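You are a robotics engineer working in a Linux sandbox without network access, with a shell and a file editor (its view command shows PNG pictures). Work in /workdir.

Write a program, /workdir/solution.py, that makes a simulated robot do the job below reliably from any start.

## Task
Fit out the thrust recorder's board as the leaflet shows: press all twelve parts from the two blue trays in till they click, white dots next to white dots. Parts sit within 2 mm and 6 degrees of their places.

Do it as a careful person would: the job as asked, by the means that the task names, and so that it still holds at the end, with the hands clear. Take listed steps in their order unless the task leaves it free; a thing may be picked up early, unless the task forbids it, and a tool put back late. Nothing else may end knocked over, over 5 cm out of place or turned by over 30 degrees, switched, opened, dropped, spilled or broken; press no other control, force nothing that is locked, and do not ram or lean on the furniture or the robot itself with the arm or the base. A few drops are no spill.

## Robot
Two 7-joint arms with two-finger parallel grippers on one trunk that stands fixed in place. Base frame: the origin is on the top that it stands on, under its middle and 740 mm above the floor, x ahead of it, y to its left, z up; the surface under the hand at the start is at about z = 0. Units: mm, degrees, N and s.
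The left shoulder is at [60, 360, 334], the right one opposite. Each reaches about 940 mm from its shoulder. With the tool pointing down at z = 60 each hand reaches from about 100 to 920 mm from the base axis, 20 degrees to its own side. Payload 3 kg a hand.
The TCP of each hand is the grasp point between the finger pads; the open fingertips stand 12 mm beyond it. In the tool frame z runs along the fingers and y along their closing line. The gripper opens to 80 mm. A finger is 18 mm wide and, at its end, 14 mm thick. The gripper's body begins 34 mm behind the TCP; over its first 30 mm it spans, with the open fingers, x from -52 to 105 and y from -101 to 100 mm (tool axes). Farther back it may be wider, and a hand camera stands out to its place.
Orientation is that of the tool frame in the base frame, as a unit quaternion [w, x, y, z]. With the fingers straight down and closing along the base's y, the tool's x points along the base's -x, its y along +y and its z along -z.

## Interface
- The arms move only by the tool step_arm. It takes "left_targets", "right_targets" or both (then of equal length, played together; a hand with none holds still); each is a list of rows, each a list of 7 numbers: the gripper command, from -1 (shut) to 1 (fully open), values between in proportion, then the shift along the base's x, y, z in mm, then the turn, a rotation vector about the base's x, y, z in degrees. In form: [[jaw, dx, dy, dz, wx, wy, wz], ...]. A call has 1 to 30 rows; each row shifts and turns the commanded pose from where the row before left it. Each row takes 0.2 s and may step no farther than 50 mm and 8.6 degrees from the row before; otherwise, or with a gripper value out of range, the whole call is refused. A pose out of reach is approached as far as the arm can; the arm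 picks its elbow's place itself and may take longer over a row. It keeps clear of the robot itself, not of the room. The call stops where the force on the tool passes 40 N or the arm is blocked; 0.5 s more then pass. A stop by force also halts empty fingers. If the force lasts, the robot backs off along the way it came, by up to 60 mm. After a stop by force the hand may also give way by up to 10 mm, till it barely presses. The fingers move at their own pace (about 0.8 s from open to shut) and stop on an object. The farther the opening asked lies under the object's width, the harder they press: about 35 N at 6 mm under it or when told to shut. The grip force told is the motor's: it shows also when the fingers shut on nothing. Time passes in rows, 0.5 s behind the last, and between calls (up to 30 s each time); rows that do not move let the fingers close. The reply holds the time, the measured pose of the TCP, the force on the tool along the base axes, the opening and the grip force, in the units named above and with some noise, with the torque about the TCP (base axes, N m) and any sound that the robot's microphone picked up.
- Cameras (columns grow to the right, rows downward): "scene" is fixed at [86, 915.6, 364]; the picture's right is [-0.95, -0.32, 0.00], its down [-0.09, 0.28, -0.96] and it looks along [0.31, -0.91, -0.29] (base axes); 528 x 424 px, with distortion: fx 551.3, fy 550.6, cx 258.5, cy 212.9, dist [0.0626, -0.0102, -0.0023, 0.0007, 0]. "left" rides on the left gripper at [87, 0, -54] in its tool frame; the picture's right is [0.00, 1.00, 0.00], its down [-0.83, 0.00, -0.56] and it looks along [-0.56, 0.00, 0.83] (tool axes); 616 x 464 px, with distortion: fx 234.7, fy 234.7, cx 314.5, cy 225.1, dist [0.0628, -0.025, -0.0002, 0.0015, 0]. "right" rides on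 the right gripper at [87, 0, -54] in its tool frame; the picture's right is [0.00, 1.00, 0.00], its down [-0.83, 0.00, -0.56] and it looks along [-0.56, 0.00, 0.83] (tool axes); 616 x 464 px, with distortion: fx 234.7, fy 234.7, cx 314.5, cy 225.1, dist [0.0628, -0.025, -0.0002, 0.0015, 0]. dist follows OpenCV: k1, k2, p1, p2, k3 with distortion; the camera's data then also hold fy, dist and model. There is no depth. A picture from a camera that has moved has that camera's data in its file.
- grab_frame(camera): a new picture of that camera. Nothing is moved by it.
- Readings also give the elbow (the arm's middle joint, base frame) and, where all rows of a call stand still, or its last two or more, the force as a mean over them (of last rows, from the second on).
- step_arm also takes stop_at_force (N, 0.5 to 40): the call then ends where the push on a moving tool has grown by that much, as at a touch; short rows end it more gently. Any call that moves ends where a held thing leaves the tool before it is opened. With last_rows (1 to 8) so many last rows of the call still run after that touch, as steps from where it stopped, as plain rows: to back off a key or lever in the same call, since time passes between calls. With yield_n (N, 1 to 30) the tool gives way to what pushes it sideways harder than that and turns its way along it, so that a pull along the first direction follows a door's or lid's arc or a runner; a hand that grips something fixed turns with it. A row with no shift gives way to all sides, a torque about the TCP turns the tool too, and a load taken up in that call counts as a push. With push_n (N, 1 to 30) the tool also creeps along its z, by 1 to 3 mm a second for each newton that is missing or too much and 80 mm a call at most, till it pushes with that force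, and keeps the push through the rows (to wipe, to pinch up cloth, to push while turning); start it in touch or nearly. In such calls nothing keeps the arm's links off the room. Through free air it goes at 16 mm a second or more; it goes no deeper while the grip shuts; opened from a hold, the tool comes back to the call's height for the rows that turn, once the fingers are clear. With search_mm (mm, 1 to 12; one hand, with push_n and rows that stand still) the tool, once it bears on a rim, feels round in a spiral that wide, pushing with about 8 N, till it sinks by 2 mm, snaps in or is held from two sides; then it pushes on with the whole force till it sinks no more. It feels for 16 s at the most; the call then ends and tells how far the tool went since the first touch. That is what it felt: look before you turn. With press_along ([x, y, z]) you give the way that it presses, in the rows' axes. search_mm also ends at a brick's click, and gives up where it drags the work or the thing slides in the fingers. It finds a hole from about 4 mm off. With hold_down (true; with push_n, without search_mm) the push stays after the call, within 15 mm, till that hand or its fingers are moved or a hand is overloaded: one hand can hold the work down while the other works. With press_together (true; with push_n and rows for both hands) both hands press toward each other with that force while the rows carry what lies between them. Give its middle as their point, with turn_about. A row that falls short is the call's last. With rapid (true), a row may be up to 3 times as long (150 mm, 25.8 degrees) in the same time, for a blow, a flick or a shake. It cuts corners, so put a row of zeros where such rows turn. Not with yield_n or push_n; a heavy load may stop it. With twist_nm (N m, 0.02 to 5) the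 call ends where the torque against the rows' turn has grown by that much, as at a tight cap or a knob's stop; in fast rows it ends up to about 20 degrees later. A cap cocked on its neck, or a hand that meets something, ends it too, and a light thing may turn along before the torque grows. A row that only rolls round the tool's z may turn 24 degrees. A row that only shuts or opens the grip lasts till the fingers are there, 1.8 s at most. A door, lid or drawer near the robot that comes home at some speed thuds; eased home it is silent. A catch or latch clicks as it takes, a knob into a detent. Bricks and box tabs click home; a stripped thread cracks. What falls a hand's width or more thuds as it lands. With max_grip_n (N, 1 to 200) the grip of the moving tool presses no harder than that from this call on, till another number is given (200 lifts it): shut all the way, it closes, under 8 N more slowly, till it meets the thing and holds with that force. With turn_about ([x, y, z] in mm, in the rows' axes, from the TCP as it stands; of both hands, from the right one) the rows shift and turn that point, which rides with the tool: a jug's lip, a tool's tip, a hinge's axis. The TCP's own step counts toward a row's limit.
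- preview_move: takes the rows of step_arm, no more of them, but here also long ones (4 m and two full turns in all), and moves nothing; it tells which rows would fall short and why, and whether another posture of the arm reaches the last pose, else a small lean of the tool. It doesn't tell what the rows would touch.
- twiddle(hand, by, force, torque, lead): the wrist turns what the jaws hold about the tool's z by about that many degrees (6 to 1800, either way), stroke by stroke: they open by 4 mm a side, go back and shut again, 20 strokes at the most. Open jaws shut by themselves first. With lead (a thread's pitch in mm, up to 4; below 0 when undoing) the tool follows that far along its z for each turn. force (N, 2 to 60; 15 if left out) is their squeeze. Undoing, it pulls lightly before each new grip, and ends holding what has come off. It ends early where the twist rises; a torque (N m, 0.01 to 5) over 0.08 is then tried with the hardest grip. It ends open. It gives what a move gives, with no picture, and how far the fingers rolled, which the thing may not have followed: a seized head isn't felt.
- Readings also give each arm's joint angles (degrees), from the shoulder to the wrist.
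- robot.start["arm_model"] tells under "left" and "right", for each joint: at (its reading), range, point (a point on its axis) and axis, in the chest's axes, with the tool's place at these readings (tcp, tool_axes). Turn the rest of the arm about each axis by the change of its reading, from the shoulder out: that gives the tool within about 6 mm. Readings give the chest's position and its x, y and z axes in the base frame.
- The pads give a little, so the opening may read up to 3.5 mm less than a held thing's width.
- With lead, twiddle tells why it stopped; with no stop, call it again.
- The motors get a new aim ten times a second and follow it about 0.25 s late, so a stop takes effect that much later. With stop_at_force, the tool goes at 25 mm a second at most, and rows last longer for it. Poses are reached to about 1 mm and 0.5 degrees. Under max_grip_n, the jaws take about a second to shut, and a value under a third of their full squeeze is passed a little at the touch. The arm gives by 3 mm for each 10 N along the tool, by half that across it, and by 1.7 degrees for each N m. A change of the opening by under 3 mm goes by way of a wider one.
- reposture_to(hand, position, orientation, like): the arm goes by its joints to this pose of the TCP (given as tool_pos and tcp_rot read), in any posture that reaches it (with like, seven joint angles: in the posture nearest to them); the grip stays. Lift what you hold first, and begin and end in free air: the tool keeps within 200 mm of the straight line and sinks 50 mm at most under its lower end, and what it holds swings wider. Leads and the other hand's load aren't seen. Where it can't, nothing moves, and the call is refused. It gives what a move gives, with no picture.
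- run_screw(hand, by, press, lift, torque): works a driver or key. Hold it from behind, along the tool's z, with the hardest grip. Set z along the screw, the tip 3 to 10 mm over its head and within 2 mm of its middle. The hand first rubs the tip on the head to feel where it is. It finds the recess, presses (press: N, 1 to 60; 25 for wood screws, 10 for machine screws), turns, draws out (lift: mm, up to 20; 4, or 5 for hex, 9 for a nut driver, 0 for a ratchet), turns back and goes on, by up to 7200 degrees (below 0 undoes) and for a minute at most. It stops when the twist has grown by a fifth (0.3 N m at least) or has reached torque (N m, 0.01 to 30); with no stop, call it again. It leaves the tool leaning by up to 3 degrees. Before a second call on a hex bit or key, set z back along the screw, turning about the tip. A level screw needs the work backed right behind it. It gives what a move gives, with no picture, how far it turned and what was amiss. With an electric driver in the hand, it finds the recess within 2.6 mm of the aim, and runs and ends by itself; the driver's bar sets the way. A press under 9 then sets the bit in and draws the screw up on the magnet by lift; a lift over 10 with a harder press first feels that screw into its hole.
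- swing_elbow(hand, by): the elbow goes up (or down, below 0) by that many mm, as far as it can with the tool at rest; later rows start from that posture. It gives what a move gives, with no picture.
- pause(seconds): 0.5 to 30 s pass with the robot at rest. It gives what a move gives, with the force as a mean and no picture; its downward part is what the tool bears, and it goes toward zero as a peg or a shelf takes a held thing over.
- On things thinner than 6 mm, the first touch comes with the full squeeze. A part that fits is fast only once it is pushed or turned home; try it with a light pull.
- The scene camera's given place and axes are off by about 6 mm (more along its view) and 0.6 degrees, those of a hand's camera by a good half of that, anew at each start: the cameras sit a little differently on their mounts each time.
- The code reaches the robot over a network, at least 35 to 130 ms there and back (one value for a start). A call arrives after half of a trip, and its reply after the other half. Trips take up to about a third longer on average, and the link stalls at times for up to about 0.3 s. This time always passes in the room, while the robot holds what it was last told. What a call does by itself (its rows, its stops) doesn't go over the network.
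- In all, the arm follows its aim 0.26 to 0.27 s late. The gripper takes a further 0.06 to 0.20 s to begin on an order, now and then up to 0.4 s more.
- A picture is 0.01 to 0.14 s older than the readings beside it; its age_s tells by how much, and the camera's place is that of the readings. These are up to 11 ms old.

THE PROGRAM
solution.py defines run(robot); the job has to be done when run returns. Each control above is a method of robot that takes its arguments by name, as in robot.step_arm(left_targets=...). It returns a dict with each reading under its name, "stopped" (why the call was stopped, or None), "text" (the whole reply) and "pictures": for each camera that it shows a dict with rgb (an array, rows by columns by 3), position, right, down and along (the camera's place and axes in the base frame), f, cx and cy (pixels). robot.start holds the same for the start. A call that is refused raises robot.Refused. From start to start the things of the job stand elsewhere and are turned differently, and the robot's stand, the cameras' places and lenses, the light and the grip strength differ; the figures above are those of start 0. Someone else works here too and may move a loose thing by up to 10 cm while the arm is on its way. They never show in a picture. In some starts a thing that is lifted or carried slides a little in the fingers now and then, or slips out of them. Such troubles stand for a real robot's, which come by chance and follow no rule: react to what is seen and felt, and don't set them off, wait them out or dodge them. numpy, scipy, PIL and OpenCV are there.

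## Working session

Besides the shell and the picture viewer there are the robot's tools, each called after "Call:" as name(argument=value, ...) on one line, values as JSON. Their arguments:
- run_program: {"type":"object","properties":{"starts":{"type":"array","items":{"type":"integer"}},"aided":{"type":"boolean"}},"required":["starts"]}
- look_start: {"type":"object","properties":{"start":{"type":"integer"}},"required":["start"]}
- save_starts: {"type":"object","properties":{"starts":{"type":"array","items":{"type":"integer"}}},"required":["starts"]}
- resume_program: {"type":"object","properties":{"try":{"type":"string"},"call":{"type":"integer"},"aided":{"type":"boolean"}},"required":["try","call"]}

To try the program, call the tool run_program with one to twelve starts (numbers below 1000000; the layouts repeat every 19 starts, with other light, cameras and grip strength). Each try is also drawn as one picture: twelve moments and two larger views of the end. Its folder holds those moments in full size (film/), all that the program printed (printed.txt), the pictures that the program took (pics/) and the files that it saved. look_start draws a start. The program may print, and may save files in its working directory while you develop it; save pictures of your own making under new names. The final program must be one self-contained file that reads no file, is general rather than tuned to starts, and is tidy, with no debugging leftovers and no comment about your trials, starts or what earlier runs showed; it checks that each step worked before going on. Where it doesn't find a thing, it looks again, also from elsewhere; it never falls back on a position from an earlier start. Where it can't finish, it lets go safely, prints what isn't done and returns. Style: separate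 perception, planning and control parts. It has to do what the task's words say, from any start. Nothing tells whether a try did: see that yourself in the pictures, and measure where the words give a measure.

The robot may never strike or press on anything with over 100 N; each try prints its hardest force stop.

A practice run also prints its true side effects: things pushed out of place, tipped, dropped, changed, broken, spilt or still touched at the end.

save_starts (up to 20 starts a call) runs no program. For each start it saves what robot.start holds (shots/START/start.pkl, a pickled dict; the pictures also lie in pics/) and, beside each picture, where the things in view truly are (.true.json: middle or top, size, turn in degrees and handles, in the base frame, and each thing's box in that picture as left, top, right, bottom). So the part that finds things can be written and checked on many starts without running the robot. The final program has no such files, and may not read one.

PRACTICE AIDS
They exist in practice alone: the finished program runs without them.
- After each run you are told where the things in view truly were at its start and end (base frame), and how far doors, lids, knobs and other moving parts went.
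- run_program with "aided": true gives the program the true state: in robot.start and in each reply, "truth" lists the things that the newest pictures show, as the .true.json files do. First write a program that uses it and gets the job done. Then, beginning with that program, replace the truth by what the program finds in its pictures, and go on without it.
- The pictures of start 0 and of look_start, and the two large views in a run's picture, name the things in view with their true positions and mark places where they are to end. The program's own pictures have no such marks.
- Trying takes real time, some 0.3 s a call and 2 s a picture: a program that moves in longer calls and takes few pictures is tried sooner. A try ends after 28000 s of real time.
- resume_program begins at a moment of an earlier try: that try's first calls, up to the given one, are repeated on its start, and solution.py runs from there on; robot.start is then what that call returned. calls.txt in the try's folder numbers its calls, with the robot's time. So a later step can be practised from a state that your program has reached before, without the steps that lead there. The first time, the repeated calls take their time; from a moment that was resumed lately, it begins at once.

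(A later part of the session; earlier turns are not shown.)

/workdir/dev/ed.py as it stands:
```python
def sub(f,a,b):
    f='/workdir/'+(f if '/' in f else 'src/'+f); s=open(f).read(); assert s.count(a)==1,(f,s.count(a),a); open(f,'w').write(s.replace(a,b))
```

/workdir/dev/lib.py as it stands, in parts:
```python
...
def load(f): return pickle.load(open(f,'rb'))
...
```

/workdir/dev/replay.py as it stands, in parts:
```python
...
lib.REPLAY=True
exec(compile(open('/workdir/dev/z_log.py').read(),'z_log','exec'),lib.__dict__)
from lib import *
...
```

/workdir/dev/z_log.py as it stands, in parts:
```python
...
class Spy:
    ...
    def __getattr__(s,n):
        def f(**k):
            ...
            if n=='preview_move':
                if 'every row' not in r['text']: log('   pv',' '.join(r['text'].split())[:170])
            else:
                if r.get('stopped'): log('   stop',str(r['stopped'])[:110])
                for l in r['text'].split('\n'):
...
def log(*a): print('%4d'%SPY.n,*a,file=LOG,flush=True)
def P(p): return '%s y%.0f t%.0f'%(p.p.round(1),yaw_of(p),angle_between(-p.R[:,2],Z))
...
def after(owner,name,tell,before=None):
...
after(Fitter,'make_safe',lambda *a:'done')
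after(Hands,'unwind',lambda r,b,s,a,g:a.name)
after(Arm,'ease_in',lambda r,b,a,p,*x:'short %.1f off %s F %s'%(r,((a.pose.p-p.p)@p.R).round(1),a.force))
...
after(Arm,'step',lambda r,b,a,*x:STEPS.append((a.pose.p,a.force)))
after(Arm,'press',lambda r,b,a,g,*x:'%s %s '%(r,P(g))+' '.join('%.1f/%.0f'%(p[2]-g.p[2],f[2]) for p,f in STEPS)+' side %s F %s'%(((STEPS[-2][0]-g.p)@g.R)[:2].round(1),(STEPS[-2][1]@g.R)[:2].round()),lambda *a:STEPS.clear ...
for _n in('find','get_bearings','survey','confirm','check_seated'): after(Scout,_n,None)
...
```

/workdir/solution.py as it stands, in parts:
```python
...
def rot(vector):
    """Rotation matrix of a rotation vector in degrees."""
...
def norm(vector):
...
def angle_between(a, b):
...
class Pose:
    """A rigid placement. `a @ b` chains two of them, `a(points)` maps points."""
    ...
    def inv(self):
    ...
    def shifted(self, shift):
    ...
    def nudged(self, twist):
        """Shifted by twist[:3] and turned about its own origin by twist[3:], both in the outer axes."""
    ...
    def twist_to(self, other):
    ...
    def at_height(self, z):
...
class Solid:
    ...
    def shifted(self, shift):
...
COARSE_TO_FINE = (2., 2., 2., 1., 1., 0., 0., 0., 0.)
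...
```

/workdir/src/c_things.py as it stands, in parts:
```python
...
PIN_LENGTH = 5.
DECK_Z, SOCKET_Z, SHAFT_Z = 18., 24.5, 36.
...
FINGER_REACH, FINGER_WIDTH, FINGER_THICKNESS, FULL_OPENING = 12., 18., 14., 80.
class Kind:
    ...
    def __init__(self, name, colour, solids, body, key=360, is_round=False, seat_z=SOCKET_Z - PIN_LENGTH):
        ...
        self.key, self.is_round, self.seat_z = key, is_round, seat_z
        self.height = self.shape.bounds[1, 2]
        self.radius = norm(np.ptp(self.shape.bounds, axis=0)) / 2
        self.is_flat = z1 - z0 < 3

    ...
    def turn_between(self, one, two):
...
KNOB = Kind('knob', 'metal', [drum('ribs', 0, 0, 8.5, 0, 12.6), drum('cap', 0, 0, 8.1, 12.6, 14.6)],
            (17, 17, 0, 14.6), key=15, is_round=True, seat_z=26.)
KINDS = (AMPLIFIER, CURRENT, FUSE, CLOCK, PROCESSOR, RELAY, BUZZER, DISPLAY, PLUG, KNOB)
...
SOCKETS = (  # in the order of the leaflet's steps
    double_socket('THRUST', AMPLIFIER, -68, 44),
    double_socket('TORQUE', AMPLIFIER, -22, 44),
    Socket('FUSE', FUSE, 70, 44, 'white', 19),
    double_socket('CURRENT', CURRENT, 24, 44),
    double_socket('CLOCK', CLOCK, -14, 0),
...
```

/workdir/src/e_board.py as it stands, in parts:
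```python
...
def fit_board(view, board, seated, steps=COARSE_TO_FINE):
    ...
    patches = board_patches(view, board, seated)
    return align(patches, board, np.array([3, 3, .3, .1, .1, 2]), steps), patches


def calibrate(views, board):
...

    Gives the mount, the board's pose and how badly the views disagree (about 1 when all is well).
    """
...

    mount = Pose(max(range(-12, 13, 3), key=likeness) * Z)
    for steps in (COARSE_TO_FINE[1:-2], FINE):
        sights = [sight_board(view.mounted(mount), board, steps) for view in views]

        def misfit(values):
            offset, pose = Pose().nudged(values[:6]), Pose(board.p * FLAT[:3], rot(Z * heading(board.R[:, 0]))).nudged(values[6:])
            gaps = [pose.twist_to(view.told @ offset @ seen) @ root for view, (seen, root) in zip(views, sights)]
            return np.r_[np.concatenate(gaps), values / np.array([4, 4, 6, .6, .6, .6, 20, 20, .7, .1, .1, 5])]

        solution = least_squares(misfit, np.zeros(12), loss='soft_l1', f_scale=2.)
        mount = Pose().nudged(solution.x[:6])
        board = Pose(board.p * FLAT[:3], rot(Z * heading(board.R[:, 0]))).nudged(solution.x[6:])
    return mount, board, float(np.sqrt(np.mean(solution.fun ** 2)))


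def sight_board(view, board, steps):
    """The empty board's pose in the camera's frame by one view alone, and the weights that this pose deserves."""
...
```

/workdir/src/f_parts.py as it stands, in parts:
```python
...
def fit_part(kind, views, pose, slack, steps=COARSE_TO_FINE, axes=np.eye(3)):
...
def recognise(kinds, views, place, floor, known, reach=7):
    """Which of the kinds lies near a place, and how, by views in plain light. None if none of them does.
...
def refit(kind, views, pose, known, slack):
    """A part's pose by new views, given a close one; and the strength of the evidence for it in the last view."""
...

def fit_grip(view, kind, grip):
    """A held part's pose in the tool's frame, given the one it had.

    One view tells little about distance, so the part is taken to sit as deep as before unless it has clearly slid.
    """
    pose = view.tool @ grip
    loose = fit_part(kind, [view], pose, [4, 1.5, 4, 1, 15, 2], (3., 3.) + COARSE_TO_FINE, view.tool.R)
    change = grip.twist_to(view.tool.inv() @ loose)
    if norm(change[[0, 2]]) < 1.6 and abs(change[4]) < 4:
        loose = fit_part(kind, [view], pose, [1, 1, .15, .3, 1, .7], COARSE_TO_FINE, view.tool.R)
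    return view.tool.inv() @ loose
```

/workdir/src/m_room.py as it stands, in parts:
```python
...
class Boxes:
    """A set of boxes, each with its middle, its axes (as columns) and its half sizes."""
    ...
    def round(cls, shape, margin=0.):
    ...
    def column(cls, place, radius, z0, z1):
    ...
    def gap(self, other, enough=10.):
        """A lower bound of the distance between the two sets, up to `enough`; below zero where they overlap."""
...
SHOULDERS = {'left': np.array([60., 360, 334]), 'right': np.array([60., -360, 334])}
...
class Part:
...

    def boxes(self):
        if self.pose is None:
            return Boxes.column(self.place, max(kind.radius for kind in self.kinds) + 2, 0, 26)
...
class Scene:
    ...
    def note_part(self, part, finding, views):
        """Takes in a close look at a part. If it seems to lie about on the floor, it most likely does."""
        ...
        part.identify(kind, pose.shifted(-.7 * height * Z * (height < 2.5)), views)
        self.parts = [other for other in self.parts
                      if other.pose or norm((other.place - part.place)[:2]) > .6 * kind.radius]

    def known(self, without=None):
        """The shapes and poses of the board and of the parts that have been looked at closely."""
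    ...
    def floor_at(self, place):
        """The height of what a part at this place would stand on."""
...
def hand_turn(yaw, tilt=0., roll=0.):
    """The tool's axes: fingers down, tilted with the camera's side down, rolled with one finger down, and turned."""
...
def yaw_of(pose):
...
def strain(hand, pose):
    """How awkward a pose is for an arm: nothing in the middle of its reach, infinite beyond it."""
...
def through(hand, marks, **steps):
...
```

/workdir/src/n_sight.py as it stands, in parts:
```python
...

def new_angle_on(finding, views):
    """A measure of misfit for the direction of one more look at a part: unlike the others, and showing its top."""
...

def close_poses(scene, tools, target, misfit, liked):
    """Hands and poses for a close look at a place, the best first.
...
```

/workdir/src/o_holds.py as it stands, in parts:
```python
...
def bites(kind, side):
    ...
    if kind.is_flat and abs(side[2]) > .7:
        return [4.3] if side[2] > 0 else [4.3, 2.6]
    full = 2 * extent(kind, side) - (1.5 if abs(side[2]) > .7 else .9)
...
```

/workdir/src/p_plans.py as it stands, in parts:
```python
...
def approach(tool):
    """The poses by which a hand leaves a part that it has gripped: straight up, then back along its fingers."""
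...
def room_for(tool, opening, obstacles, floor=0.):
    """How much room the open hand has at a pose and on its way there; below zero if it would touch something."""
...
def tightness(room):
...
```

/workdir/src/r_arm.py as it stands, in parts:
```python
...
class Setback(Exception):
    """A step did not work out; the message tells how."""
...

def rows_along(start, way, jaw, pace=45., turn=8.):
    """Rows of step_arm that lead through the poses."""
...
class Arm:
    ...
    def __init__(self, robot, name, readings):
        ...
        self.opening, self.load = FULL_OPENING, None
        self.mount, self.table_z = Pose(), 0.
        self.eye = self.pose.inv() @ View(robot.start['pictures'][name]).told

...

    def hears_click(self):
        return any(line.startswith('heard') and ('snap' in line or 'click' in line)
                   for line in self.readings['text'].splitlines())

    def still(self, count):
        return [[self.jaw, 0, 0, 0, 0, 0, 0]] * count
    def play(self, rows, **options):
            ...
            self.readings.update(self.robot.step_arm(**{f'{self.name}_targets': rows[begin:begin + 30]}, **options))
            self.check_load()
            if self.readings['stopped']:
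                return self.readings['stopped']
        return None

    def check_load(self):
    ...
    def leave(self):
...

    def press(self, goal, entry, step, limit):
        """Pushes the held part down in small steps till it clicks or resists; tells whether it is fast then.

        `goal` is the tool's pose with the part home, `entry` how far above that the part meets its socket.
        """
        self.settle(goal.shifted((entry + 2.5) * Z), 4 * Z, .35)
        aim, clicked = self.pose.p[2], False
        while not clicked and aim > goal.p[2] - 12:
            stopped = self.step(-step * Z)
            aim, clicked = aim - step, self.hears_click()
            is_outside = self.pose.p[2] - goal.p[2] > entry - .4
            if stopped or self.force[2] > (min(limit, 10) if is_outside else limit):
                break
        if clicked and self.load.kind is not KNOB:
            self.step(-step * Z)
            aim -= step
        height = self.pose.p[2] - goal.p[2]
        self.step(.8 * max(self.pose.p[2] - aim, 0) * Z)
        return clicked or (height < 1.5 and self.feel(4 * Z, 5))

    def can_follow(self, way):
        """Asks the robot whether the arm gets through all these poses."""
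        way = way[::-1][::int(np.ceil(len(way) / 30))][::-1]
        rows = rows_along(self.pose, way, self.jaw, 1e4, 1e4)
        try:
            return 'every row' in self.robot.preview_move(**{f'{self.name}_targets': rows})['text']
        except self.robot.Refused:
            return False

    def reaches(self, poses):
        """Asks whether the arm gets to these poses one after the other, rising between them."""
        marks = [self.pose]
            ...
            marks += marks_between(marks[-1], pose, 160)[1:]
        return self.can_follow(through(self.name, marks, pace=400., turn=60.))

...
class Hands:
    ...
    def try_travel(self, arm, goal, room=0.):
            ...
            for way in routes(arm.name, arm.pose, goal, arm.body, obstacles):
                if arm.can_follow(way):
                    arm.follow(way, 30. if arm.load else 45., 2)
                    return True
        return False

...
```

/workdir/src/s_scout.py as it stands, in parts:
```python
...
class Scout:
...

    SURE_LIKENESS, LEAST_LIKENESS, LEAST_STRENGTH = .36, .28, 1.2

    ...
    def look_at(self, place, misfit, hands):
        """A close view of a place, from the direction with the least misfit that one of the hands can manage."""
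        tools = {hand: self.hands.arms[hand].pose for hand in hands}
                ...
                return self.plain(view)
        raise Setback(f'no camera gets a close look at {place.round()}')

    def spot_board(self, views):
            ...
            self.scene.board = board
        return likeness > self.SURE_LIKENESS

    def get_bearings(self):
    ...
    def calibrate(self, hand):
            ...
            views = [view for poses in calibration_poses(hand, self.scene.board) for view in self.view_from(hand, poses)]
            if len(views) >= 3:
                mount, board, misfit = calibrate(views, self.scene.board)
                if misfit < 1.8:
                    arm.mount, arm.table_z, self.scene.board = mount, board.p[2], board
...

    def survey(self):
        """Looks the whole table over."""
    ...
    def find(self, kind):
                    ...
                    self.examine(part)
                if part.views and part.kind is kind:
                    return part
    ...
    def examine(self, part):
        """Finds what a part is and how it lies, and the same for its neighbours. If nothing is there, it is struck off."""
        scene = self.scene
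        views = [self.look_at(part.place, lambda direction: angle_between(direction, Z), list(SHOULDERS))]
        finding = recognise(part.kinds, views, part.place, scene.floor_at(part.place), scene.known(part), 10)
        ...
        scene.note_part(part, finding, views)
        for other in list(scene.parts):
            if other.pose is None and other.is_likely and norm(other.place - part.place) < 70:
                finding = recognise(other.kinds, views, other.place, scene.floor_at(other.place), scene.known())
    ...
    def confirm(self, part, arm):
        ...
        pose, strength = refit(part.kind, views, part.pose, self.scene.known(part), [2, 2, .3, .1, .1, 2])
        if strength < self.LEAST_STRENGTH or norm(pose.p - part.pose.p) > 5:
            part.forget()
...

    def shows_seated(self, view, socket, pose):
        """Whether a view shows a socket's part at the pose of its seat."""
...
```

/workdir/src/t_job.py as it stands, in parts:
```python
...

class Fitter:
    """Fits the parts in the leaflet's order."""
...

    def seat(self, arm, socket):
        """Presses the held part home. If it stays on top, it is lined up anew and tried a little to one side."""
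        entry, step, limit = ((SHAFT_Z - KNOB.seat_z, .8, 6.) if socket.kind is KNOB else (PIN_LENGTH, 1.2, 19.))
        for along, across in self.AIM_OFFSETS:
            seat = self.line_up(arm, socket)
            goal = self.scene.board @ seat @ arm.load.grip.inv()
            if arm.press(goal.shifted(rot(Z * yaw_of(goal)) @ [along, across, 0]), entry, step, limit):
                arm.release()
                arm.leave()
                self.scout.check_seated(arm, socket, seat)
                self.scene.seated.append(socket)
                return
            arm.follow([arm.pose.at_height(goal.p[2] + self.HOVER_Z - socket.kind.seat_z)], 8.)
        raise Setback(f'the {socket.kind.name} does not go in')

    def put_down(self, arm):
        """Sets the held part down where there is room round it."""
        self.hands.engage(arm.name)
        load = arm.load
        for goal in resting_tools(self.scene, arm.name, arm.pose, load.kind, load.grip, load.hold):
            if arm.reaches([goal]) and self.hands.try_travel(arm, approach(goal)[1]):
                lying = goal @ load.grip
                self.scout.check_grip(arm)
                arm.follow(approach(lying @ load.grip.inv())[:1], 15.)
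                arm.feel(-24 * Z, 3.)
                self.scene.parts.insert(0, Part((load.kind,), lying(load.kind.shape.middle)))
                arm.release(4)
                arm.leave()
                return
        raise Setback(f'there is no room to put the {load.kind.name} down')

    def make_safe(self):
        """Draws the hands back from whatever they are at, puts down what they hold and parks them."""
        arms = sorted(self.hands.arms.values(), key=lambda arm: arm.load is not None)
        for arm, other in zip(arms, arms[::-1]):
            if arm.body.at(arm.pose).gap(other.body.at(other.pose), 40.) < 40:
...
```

View /workdir/dev/v.png

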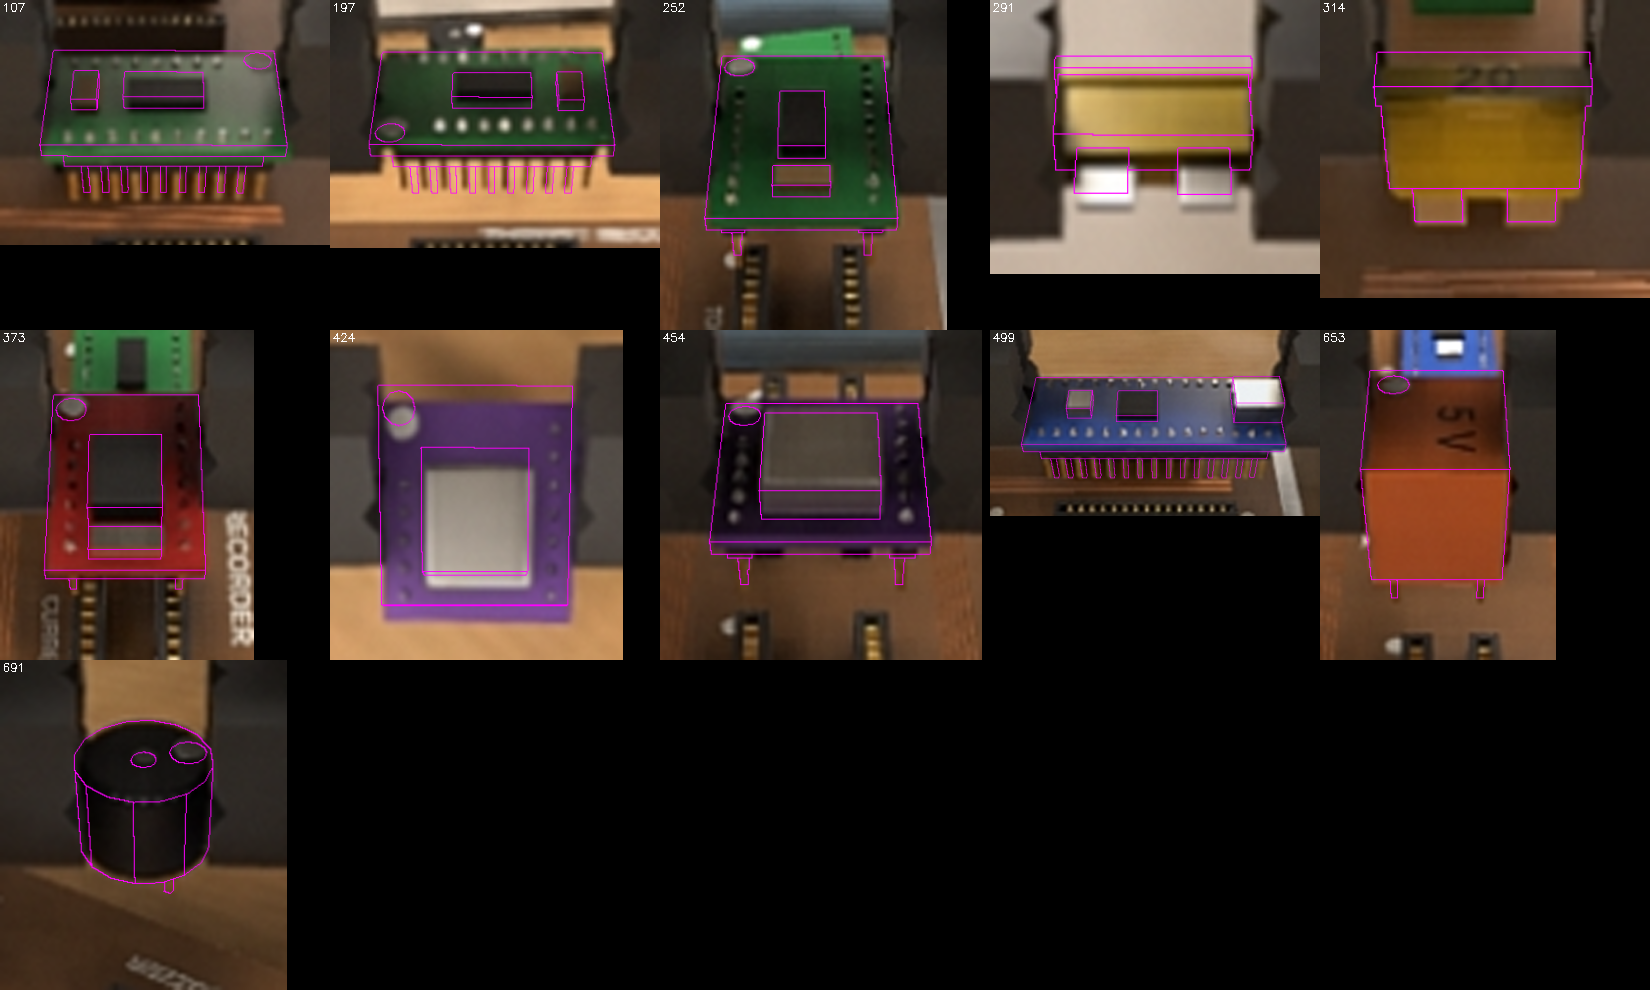

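```bash
cd /workdir/dev; python3 - <<'E'
from ed import sub
s=open('/workdir/src/f_parts.py').read(); i=s.index('def fit_grip')
open('/workdir/src/f_parts.py','w').write(s[:i]+'''def fit_grip(view, kind, grip):
    """A held part's pose in the tool's frame, given the one it had.

    One view tells little about distance, so the part is taken to be as far below the hand as before.
    """
    pose = view.tool @ grip
    level = np.array([np.cross(view.tool.R[:, 1], Z), view.tool.R[:, 1], Z]).T
    axes = level if angle_between(view.tool.R[:, 2], -Z) < 20 else view.tool.R
    return view.tool.inv() @ fit_part(kind, [view], pose, [4, 1, .05, .3, .5, .7], (3., 3.) + COARSE_TO_FINE, axes)
'''.replace('''    level = np.array([np.cross(view.tool.R[:, 1], Z), view.tool.R[:, 1], Z]).T
    axes = level if angle_between(view.tool.R[:, 2], -Z) < 20 else view.tool.R
''','').replace(', axes)',', view.tool.R)').replace('''    pose = view.tool @ grip
    return view.tool.inv() @ fit_part(kind, [view], pose, [4, 1, .05, .3, .5, .7], (3., 3.) + COARSE_TO_FINE, view.tool.R)''','''    pose = fit_part(kind, [view], view.tool @ grip, [4, 1, .05, .3, .5, .7], (3., 3.) + COARSE_TO_FINE, view.tool.R)
    return view.tool.inv() @ pose''').replace('as far below the hand','as deep in the fingers'))
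sub('e_board.py','np.array([3, 3, .3, .1, .1, 2])','np.array([3, 3, .1, .1, .1, 2])')
sub('e_board.py','''    Gives the mount, the board's pose and how badly the views disagree (about 1 when all is well).''','''    The board's height must be known. Gives the mount, the board's pose and how badly the views disagree (about 1).''')
s=open('/workdir/src/e_board.py').read()
a=s.index("        def misfit(values):"); b=s.index("def sight_board")
s=s[:a]+'''        def misfit(values):
            offset, pose = Pose().nudged(values[:6]), level.nudged(values[6:])
            gaps = [pose.twist_to(view.told @ offset @ seen) @ root for view, (seen, root) in zip(views, sights)]
            return np.r_[np.concatenate(gaps), values / np.array([4, 4, 6, .6, .6, .6, 20, 20, .1, .1, .1, 5])]

        solution = least_squares(misfit, np.zeros(12), loss='soft_l1', f_scale=2.)
        mount, board = Pose().nudged(solution.x[:6]), level.nudged(solution.x[6:])
    return mount, board, float(np.sqrt(np.mean(solution.fun ** 2)))


'''+s[b:]
s=s.replace("    mount = Pose(max(range(-12, 13, 3), key=likeness) * Z)\n","    mount, level = Pose(max(range(-12, 13, 3), key=likeness) * Z), board\n")
open('/workdir/src/e_board.py','w').write(s)
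sub('o_holds.py',"return [4.3] if side[2] > 0 else [4.3, 2.6]","return [3.4] if side[2] > 0 else [4.3, 2.6]")
sub('m_room.py','''        self.parts = [other for other in self.parts
                      if other.pose or norm((other.place - part.place)[:2]) > .6 * kind.radius]
''','''        self.parts = [one for one in self.parts if not any(one.is_piece_of(other) for other in self.parts)]
''')
sub('m_room.py','''    def boxes(self):
        if self.pose is None:''','''    def is_piece_of(self, other):
        """Whether this is only a spot on another part that has been looked at closely."""
        if other is self or other.pose is None or (self.pose and self.kind.radius >= other.kind.radius):
            return False
        return Boxes.column(self.place, 1, self.place[2] - 3, self.place[2] + 3).gap(other.boxes()) < 0

    def boxes(self):
        if self.pose is None:''')
s=open('/workdir/src/n_sight.py').read(); a=s.index('def new_angle_on'); b=s.index('def close_poses')
open('/workdir/src/n_sight.py','w').write(s[:a]+'''def new_angle_on(place, finding, views):
    """A measure of misfit for the direction of a look: first from above, then unlike the others and at the part's top."""
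    top = finding.pose.R[:, 2] if finding else Z

    def misfit(direction):
        if not views:
            return angle_between(direction, Z)
        nearest = min(angle_between(direction, view.camera.p - place) for view in views)
        return 1.5 * max(0, 38 - nearest) + (abs(top[2]) < .7) * max(0, angle_between(direction, top) - 55)

    return misfit


'''+s[b:])
open('/workdir/src/p_plans.py','a').write('''

def pushing_tools(scene, socket, hand, top):
    """Poses at which the shut fingertips rest on the middle of a socket's place, at that height above the table."""
    obstacles, choices = scene.obstacles(socket), []
    for turn in range(0, 360, 90):
        tool = scene.board @ Pose([*socket.seat.p[:2], top + FINGER_REACH], hand_turn(turn))
        choices.append((strain(hand, tool) + tightness(room_for(tool, 0, obstacles)) + turn % 180 / 30, tool))
    return [tool for cost, tool in sorted(choices, key=first) if cost < np.inf]
''')
sub('c_things.py','''        self.height = self.shape.bounds[1, 2]
''','''        self.height = self.shape.bounds[1, 2]
        self.height_in_the_middle = max(solid.high[2] for solid in solids if solid.low[0] < 8 and solid.high[0] > -8)
''')
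# arm
sub('r_arm.py','''        self.mount, self.table_z = Pose(), 0.
''','''        self.mount, self.table_z, self.clicks = Pose(), 0., 0
''')
sub('r_arm.py','''    def hears_click(self):
        return any(line.startswith('heard') and ('snap' in line or 'click' in line)
                   for line in self.readings['text'].splitlines())

''','')
sub('r_arm.py','''            self.check_load()
''','''            self.clicks += any(line.startswith('heard') and 'snap' in line for line in self.readings['text'].splitlines())
            self.check_load()
''')
s=open('/workdir/src/r_arm.py').read(); a=s.index('    def press(self'); b=s.index('    def reaches(')
s=s[:a]+'''    def press(self, goal, entry, step, limit):
        """Pushes down in small steps till something clicks or resists, and eases off.

        `goal` is the tool's pose with the part home, `entry` how far above that the part meets its socket.
        """
        self.settle(goal.shifted((entry + 3) * Z), 4 * Z, .35)
        aim, clicks, contact = self.pose.p[2], self.clicks, -np.inf
        while self.clicks == clicks and aim > goal.p[2] - 14:
            stopped, aim = self.step(-step * Z), aim - step
            height, force = self.pose.p[2] - goal.p[2], self.force[2]
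            contact = max(contact, height) if force > 2.5 else -np.inf
            if stopped or force > (min(limit, 11) if height > entry else limit):
                break
        if self.clicks > clicks and limit > 10:
            self.step(-step * Z)
            aim -= step
        height = self.pose.p[2] - goal.p[2]
        self.step(.8 * max(self.pose.p[2] - aim, 0) * Z)
        return Pressing(self.clicks > clicks, contact, height)

    def preview(self, way):
        """Asks the robot about these poses: whether the arm gets through them, and whether any way leads to the last."""
        way = way[::-1][::int(np.ceil(len(way) / 30))][::-1]
        rows = rows_along(self.pose, way, self.jaw, 1e4, 1e4)
        try:
            text = self.robot.preview_move(**{f'{self.name}_targets': rows})['text']
        except self.robot.Refused:
            return False, True
        return 'every row' in text, 'no clear posture' not in text

'''+s[b:]
s=s.replace("return self.can_follow(through(self.name, marks, pace=400., turn=60.))","return self.preview(through(self.name, marks, pace=400., turn=60.))[0]")
s=s.replace('''                if arm.can_follow(way):
                    arm.follow(way, 30. if arm.load else 45., 2)
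                    return True
''','''                is_open, has_hope = arm.preview(way)
                if is_open:
                    arm.follow(way, 30. if arm.load else 45., 2)
                if is_open or not has_hope:
                    return is_open
''')
s=s.replace('''def rows_along(''','''Pressing = collections.namedtuple('Pressing', 'clicked contact height')  # heights over the goal: first and last touch


def rows_along(''')
open('/workdir/src/r_arm.py','w').write(s)
# scout
s=open('/workdir/src/s_scout.py').read()
s=s.replace("SURE_LIKENESS, LEAST_LIKENESS, LEAST_STRENGTH = .36, .28, 1.2","SURE_LIKENESS, LEAST_LIKENESS = .32, .24")
s=s.replace("return likeness > self.SURE_LIKENESS\n","return likeness > self.SURE_LIKENESS + .04\n")
s=s.replace('''        raise Setback(f'no camera gets a close look at {place.round()}')
''','''        return None
''')
s=s.replace('''one of the hands can manage."""''','''one of the hands can manage; or None."""''')
s=s.replace('''            if len(views) >= 3:
                mount, board, misfit = calibrate(views, self.scene.board)
                if misfit < 1.8:''','''            table_z = self.feel_table_height(arm)
            if len(views) >= 3 and abs(table_z) < 3:
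                mount, board, misfit = calibrate(views, self.scene.board.at_height(table_z))
                if misfit < 2:''')
s=s.replace('''    def survey(self):''','''    def feel_table_height(self, arm):
        """The table's height as this arm has it, by a light touch on the empty socket in the middle of the board."""
        socket = min(SOCKETS, key=lambda socket: norm(socket.seat.p))
        arm.set_opening(0)
        for tool in pushing_tools(self.scene, socket, arm.name, SOCKET_Z):
            if self.hands.try_travel(arm, approach(tool)[1]):
                arm.follow(approach(tool)[:1], 15.)
                arm.feel(-22 * Z, 3.)
                arm.play(arm.still(2))
                height = arm.pose.p[2] - FINGER_REACH - SOCKET_Z
                arm.leave()
                return height
        return 0.

    def survey(self):''')
s=s.replace('''                if part.views and part.kind is kind:''','''                if part.views and part.kind is kind and part in self.scene.parts:''')
a=s.index("        scene = self.scene\n        views = [self.look_at"); b=s.index("        for other in list(scene.parts):")
s=s[:a]+'''        scene, hands, place = self.scene, list(SHOULDERS), part.place
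        taken, views, finding = [], [], None
        while len(taken) < (4 if finding else 2) and len(views) < (2 if finding and finding.margin > .03 else 3):
            view = self.look_at(place, new_angle_on(place, finding, taken), hands)
            if view is None:
                break
            taken, hands = taken + [view], [view.hand]
            better = recognise(part.kinds, views + [view], place, scene.floor_at(place), scene.known(part), 7 if finding else 10)
            if better:
                views, finding, place = views + [view], better, better.pose(better.kind.shape.middle)
        if len(views) < 2:
            scene.parts.remove(part)
            return
        scene.note_part(part, finding, views)
'''+s[b:]
s=s.replace("            if other.pose is None and other.is_likely and norm","            if other in scene.parts and other.pose is None and other.is_likely and norm")
s=s.replace("if strength < self.LEAST_STRENGTH or norm","if strength < 1 or norm")
a=s.index("    def shows_seated")
s=s[:a]+'''    def shows_seated(self, view, socket, seat):
        pose = self.scene.board @ seat
        found, strength = refit(socket.kind, [view], pose, self.scene.known(), [2, 2, .3, .1, .1, 3])
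        return strength > 0 and norm(found.p - pose.p) < 2.5 and socket.kind.turn_between(found, pose) < 8

    def check_seated(self, arm, socket, seat):
        """Makes sure that a part has stayed in its socket; in doubt, by further looks."""
        views, place = [self.plain(arm.look())], self.scene.board(seat.p)
        while not self.shows_seated(views[-1], socket, seat):
            view = self.look_at(place, new_angle_on(place, None, views), [arm.name]) if len(views) < 3 else None
            if view is None:
                raise Setback(f'the {socket.kind.name} is not seen in its socket')
            self.follow_board(view)
            views.append(view)
'''
open('/workdir/src/s_scout.py','w').write(s)
# job
s=open('/workdir/src/t_job.py').read()
a=s.index("    def seat(self"); b=s.index("    def put_down")
s=s[:a]+'''    def seat(self, arm, socket):
        """Presses the held part home. If it stays on top, it is lined up anew and tried a little to one side."""
        kind = socket.kind
        entry = PRESSES[kind][0]
        for along, across in self.AIM_OFFSETS:
            seat = self.line_up(arm, socket)
            goal = self.scene.board @ seat @ arm.load.grip.inv()
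            pressing = arm.press(goal.shifted(rot(Z * yaw_of(goal)) @ [along, across, 0]), *PRESSES[kind])
            if pressing.clicked or (pressing.height < min(pressing.contact, entry) - 1.5 and pressing.contact > entry - 2.5):
                arm.release()
                arm.leave()
                if not pressing.clicked:
                    self.push_home(arm, socket)
                self.scout.check_seated(arm, socket, seat)
                self.scene.seated.append(socket)
                return
            if 1 < abs(pressing.contact - entry) < 3.5:
                arm.load.grip = arm.load.grip.shifted((entry - pressing.contact) * arm.pose.R[2])
            arm.follow([arm.pose.at_height(goal.p[2] + self.HOVER_Z - kind.seat_z)], 8.)
        raise Setback(f'the {kind.name} does not go in')

    def push_home(self, arm, socket):
        """Presses on a part whose pins are in but that has not clicked, with the shut fingertips."""
        kind, (entry, step, limit) = socket.kind, PRESSES[socket.kind]
        arm.set_opening(0)
        for tool in pushing_tools(self.scene, socket, arm.name, kind.seat_z + kind.height_in_the_middle):
            if self.hands.try_travel(arm, approach(tool)[1]):
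                pressing = arm.press(tool, entry, step, 1.4 * limit)
                arm.leave()
                if pressing.clicked or pressing.height < .8:
                    return
                break
        raise Setback(f'the {kind.name} sticks half way in')

'''+s[b:]
s=s.replace('''class Fitter:''','''# For each kind: how high over its seat it meets the socket, the step to press by and the most force. Under the knob
# there is a push button, so it gets the lightest touch.
PRESSES = {kind: (SHAFT_Z - kind.seat_z, .8, 6.) if kind is KNOB else (PIN_LENGTH, 1.2, 19.) for kind in KINDS}


class Fitter:''')
open('/workdir/src/t_job.py','w').write(s)
sub('dev/z_log.py',"lambda r,b,a,g,*x:'%s %s '%(r,P(g))","lambda r,b,a,g,*x:'%s c%.1f h%.1f %s '%(*r,P(g))")
sub('dev/z_log.py',"after(Hands,'unwind'","after(Scout,'feel_table_height',lambda r,b,s,a:'%.2f'%r)\nafter(Fitter,'push_home',lambda *a:'ok')\nafter(Hands,'unwind'")
sub('dev/z_log.py',"log('   stop',str(r['stopped'])[:110])","log('   stop',str(r['stopped']).replace('the force on the tool changed by as much as was asked','TOUCH').split('; the commanded')[0][11:170])")
sub('dev/z_log.py',"log('   pv',' '.join(r['text'].split())[:170])","log('   pv',r['text'].split()[0],r['text'].split('(row')[-1].replace('(1 is at the shoulder)','').replace(' reaches the last pose','').split('; it does')[0][:110])")
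E
cd ..; dev/mk.sh dev/z_log.py; grep -n "can_follow\|hears_click" solution.py
```

```text
2393 solution.py
```

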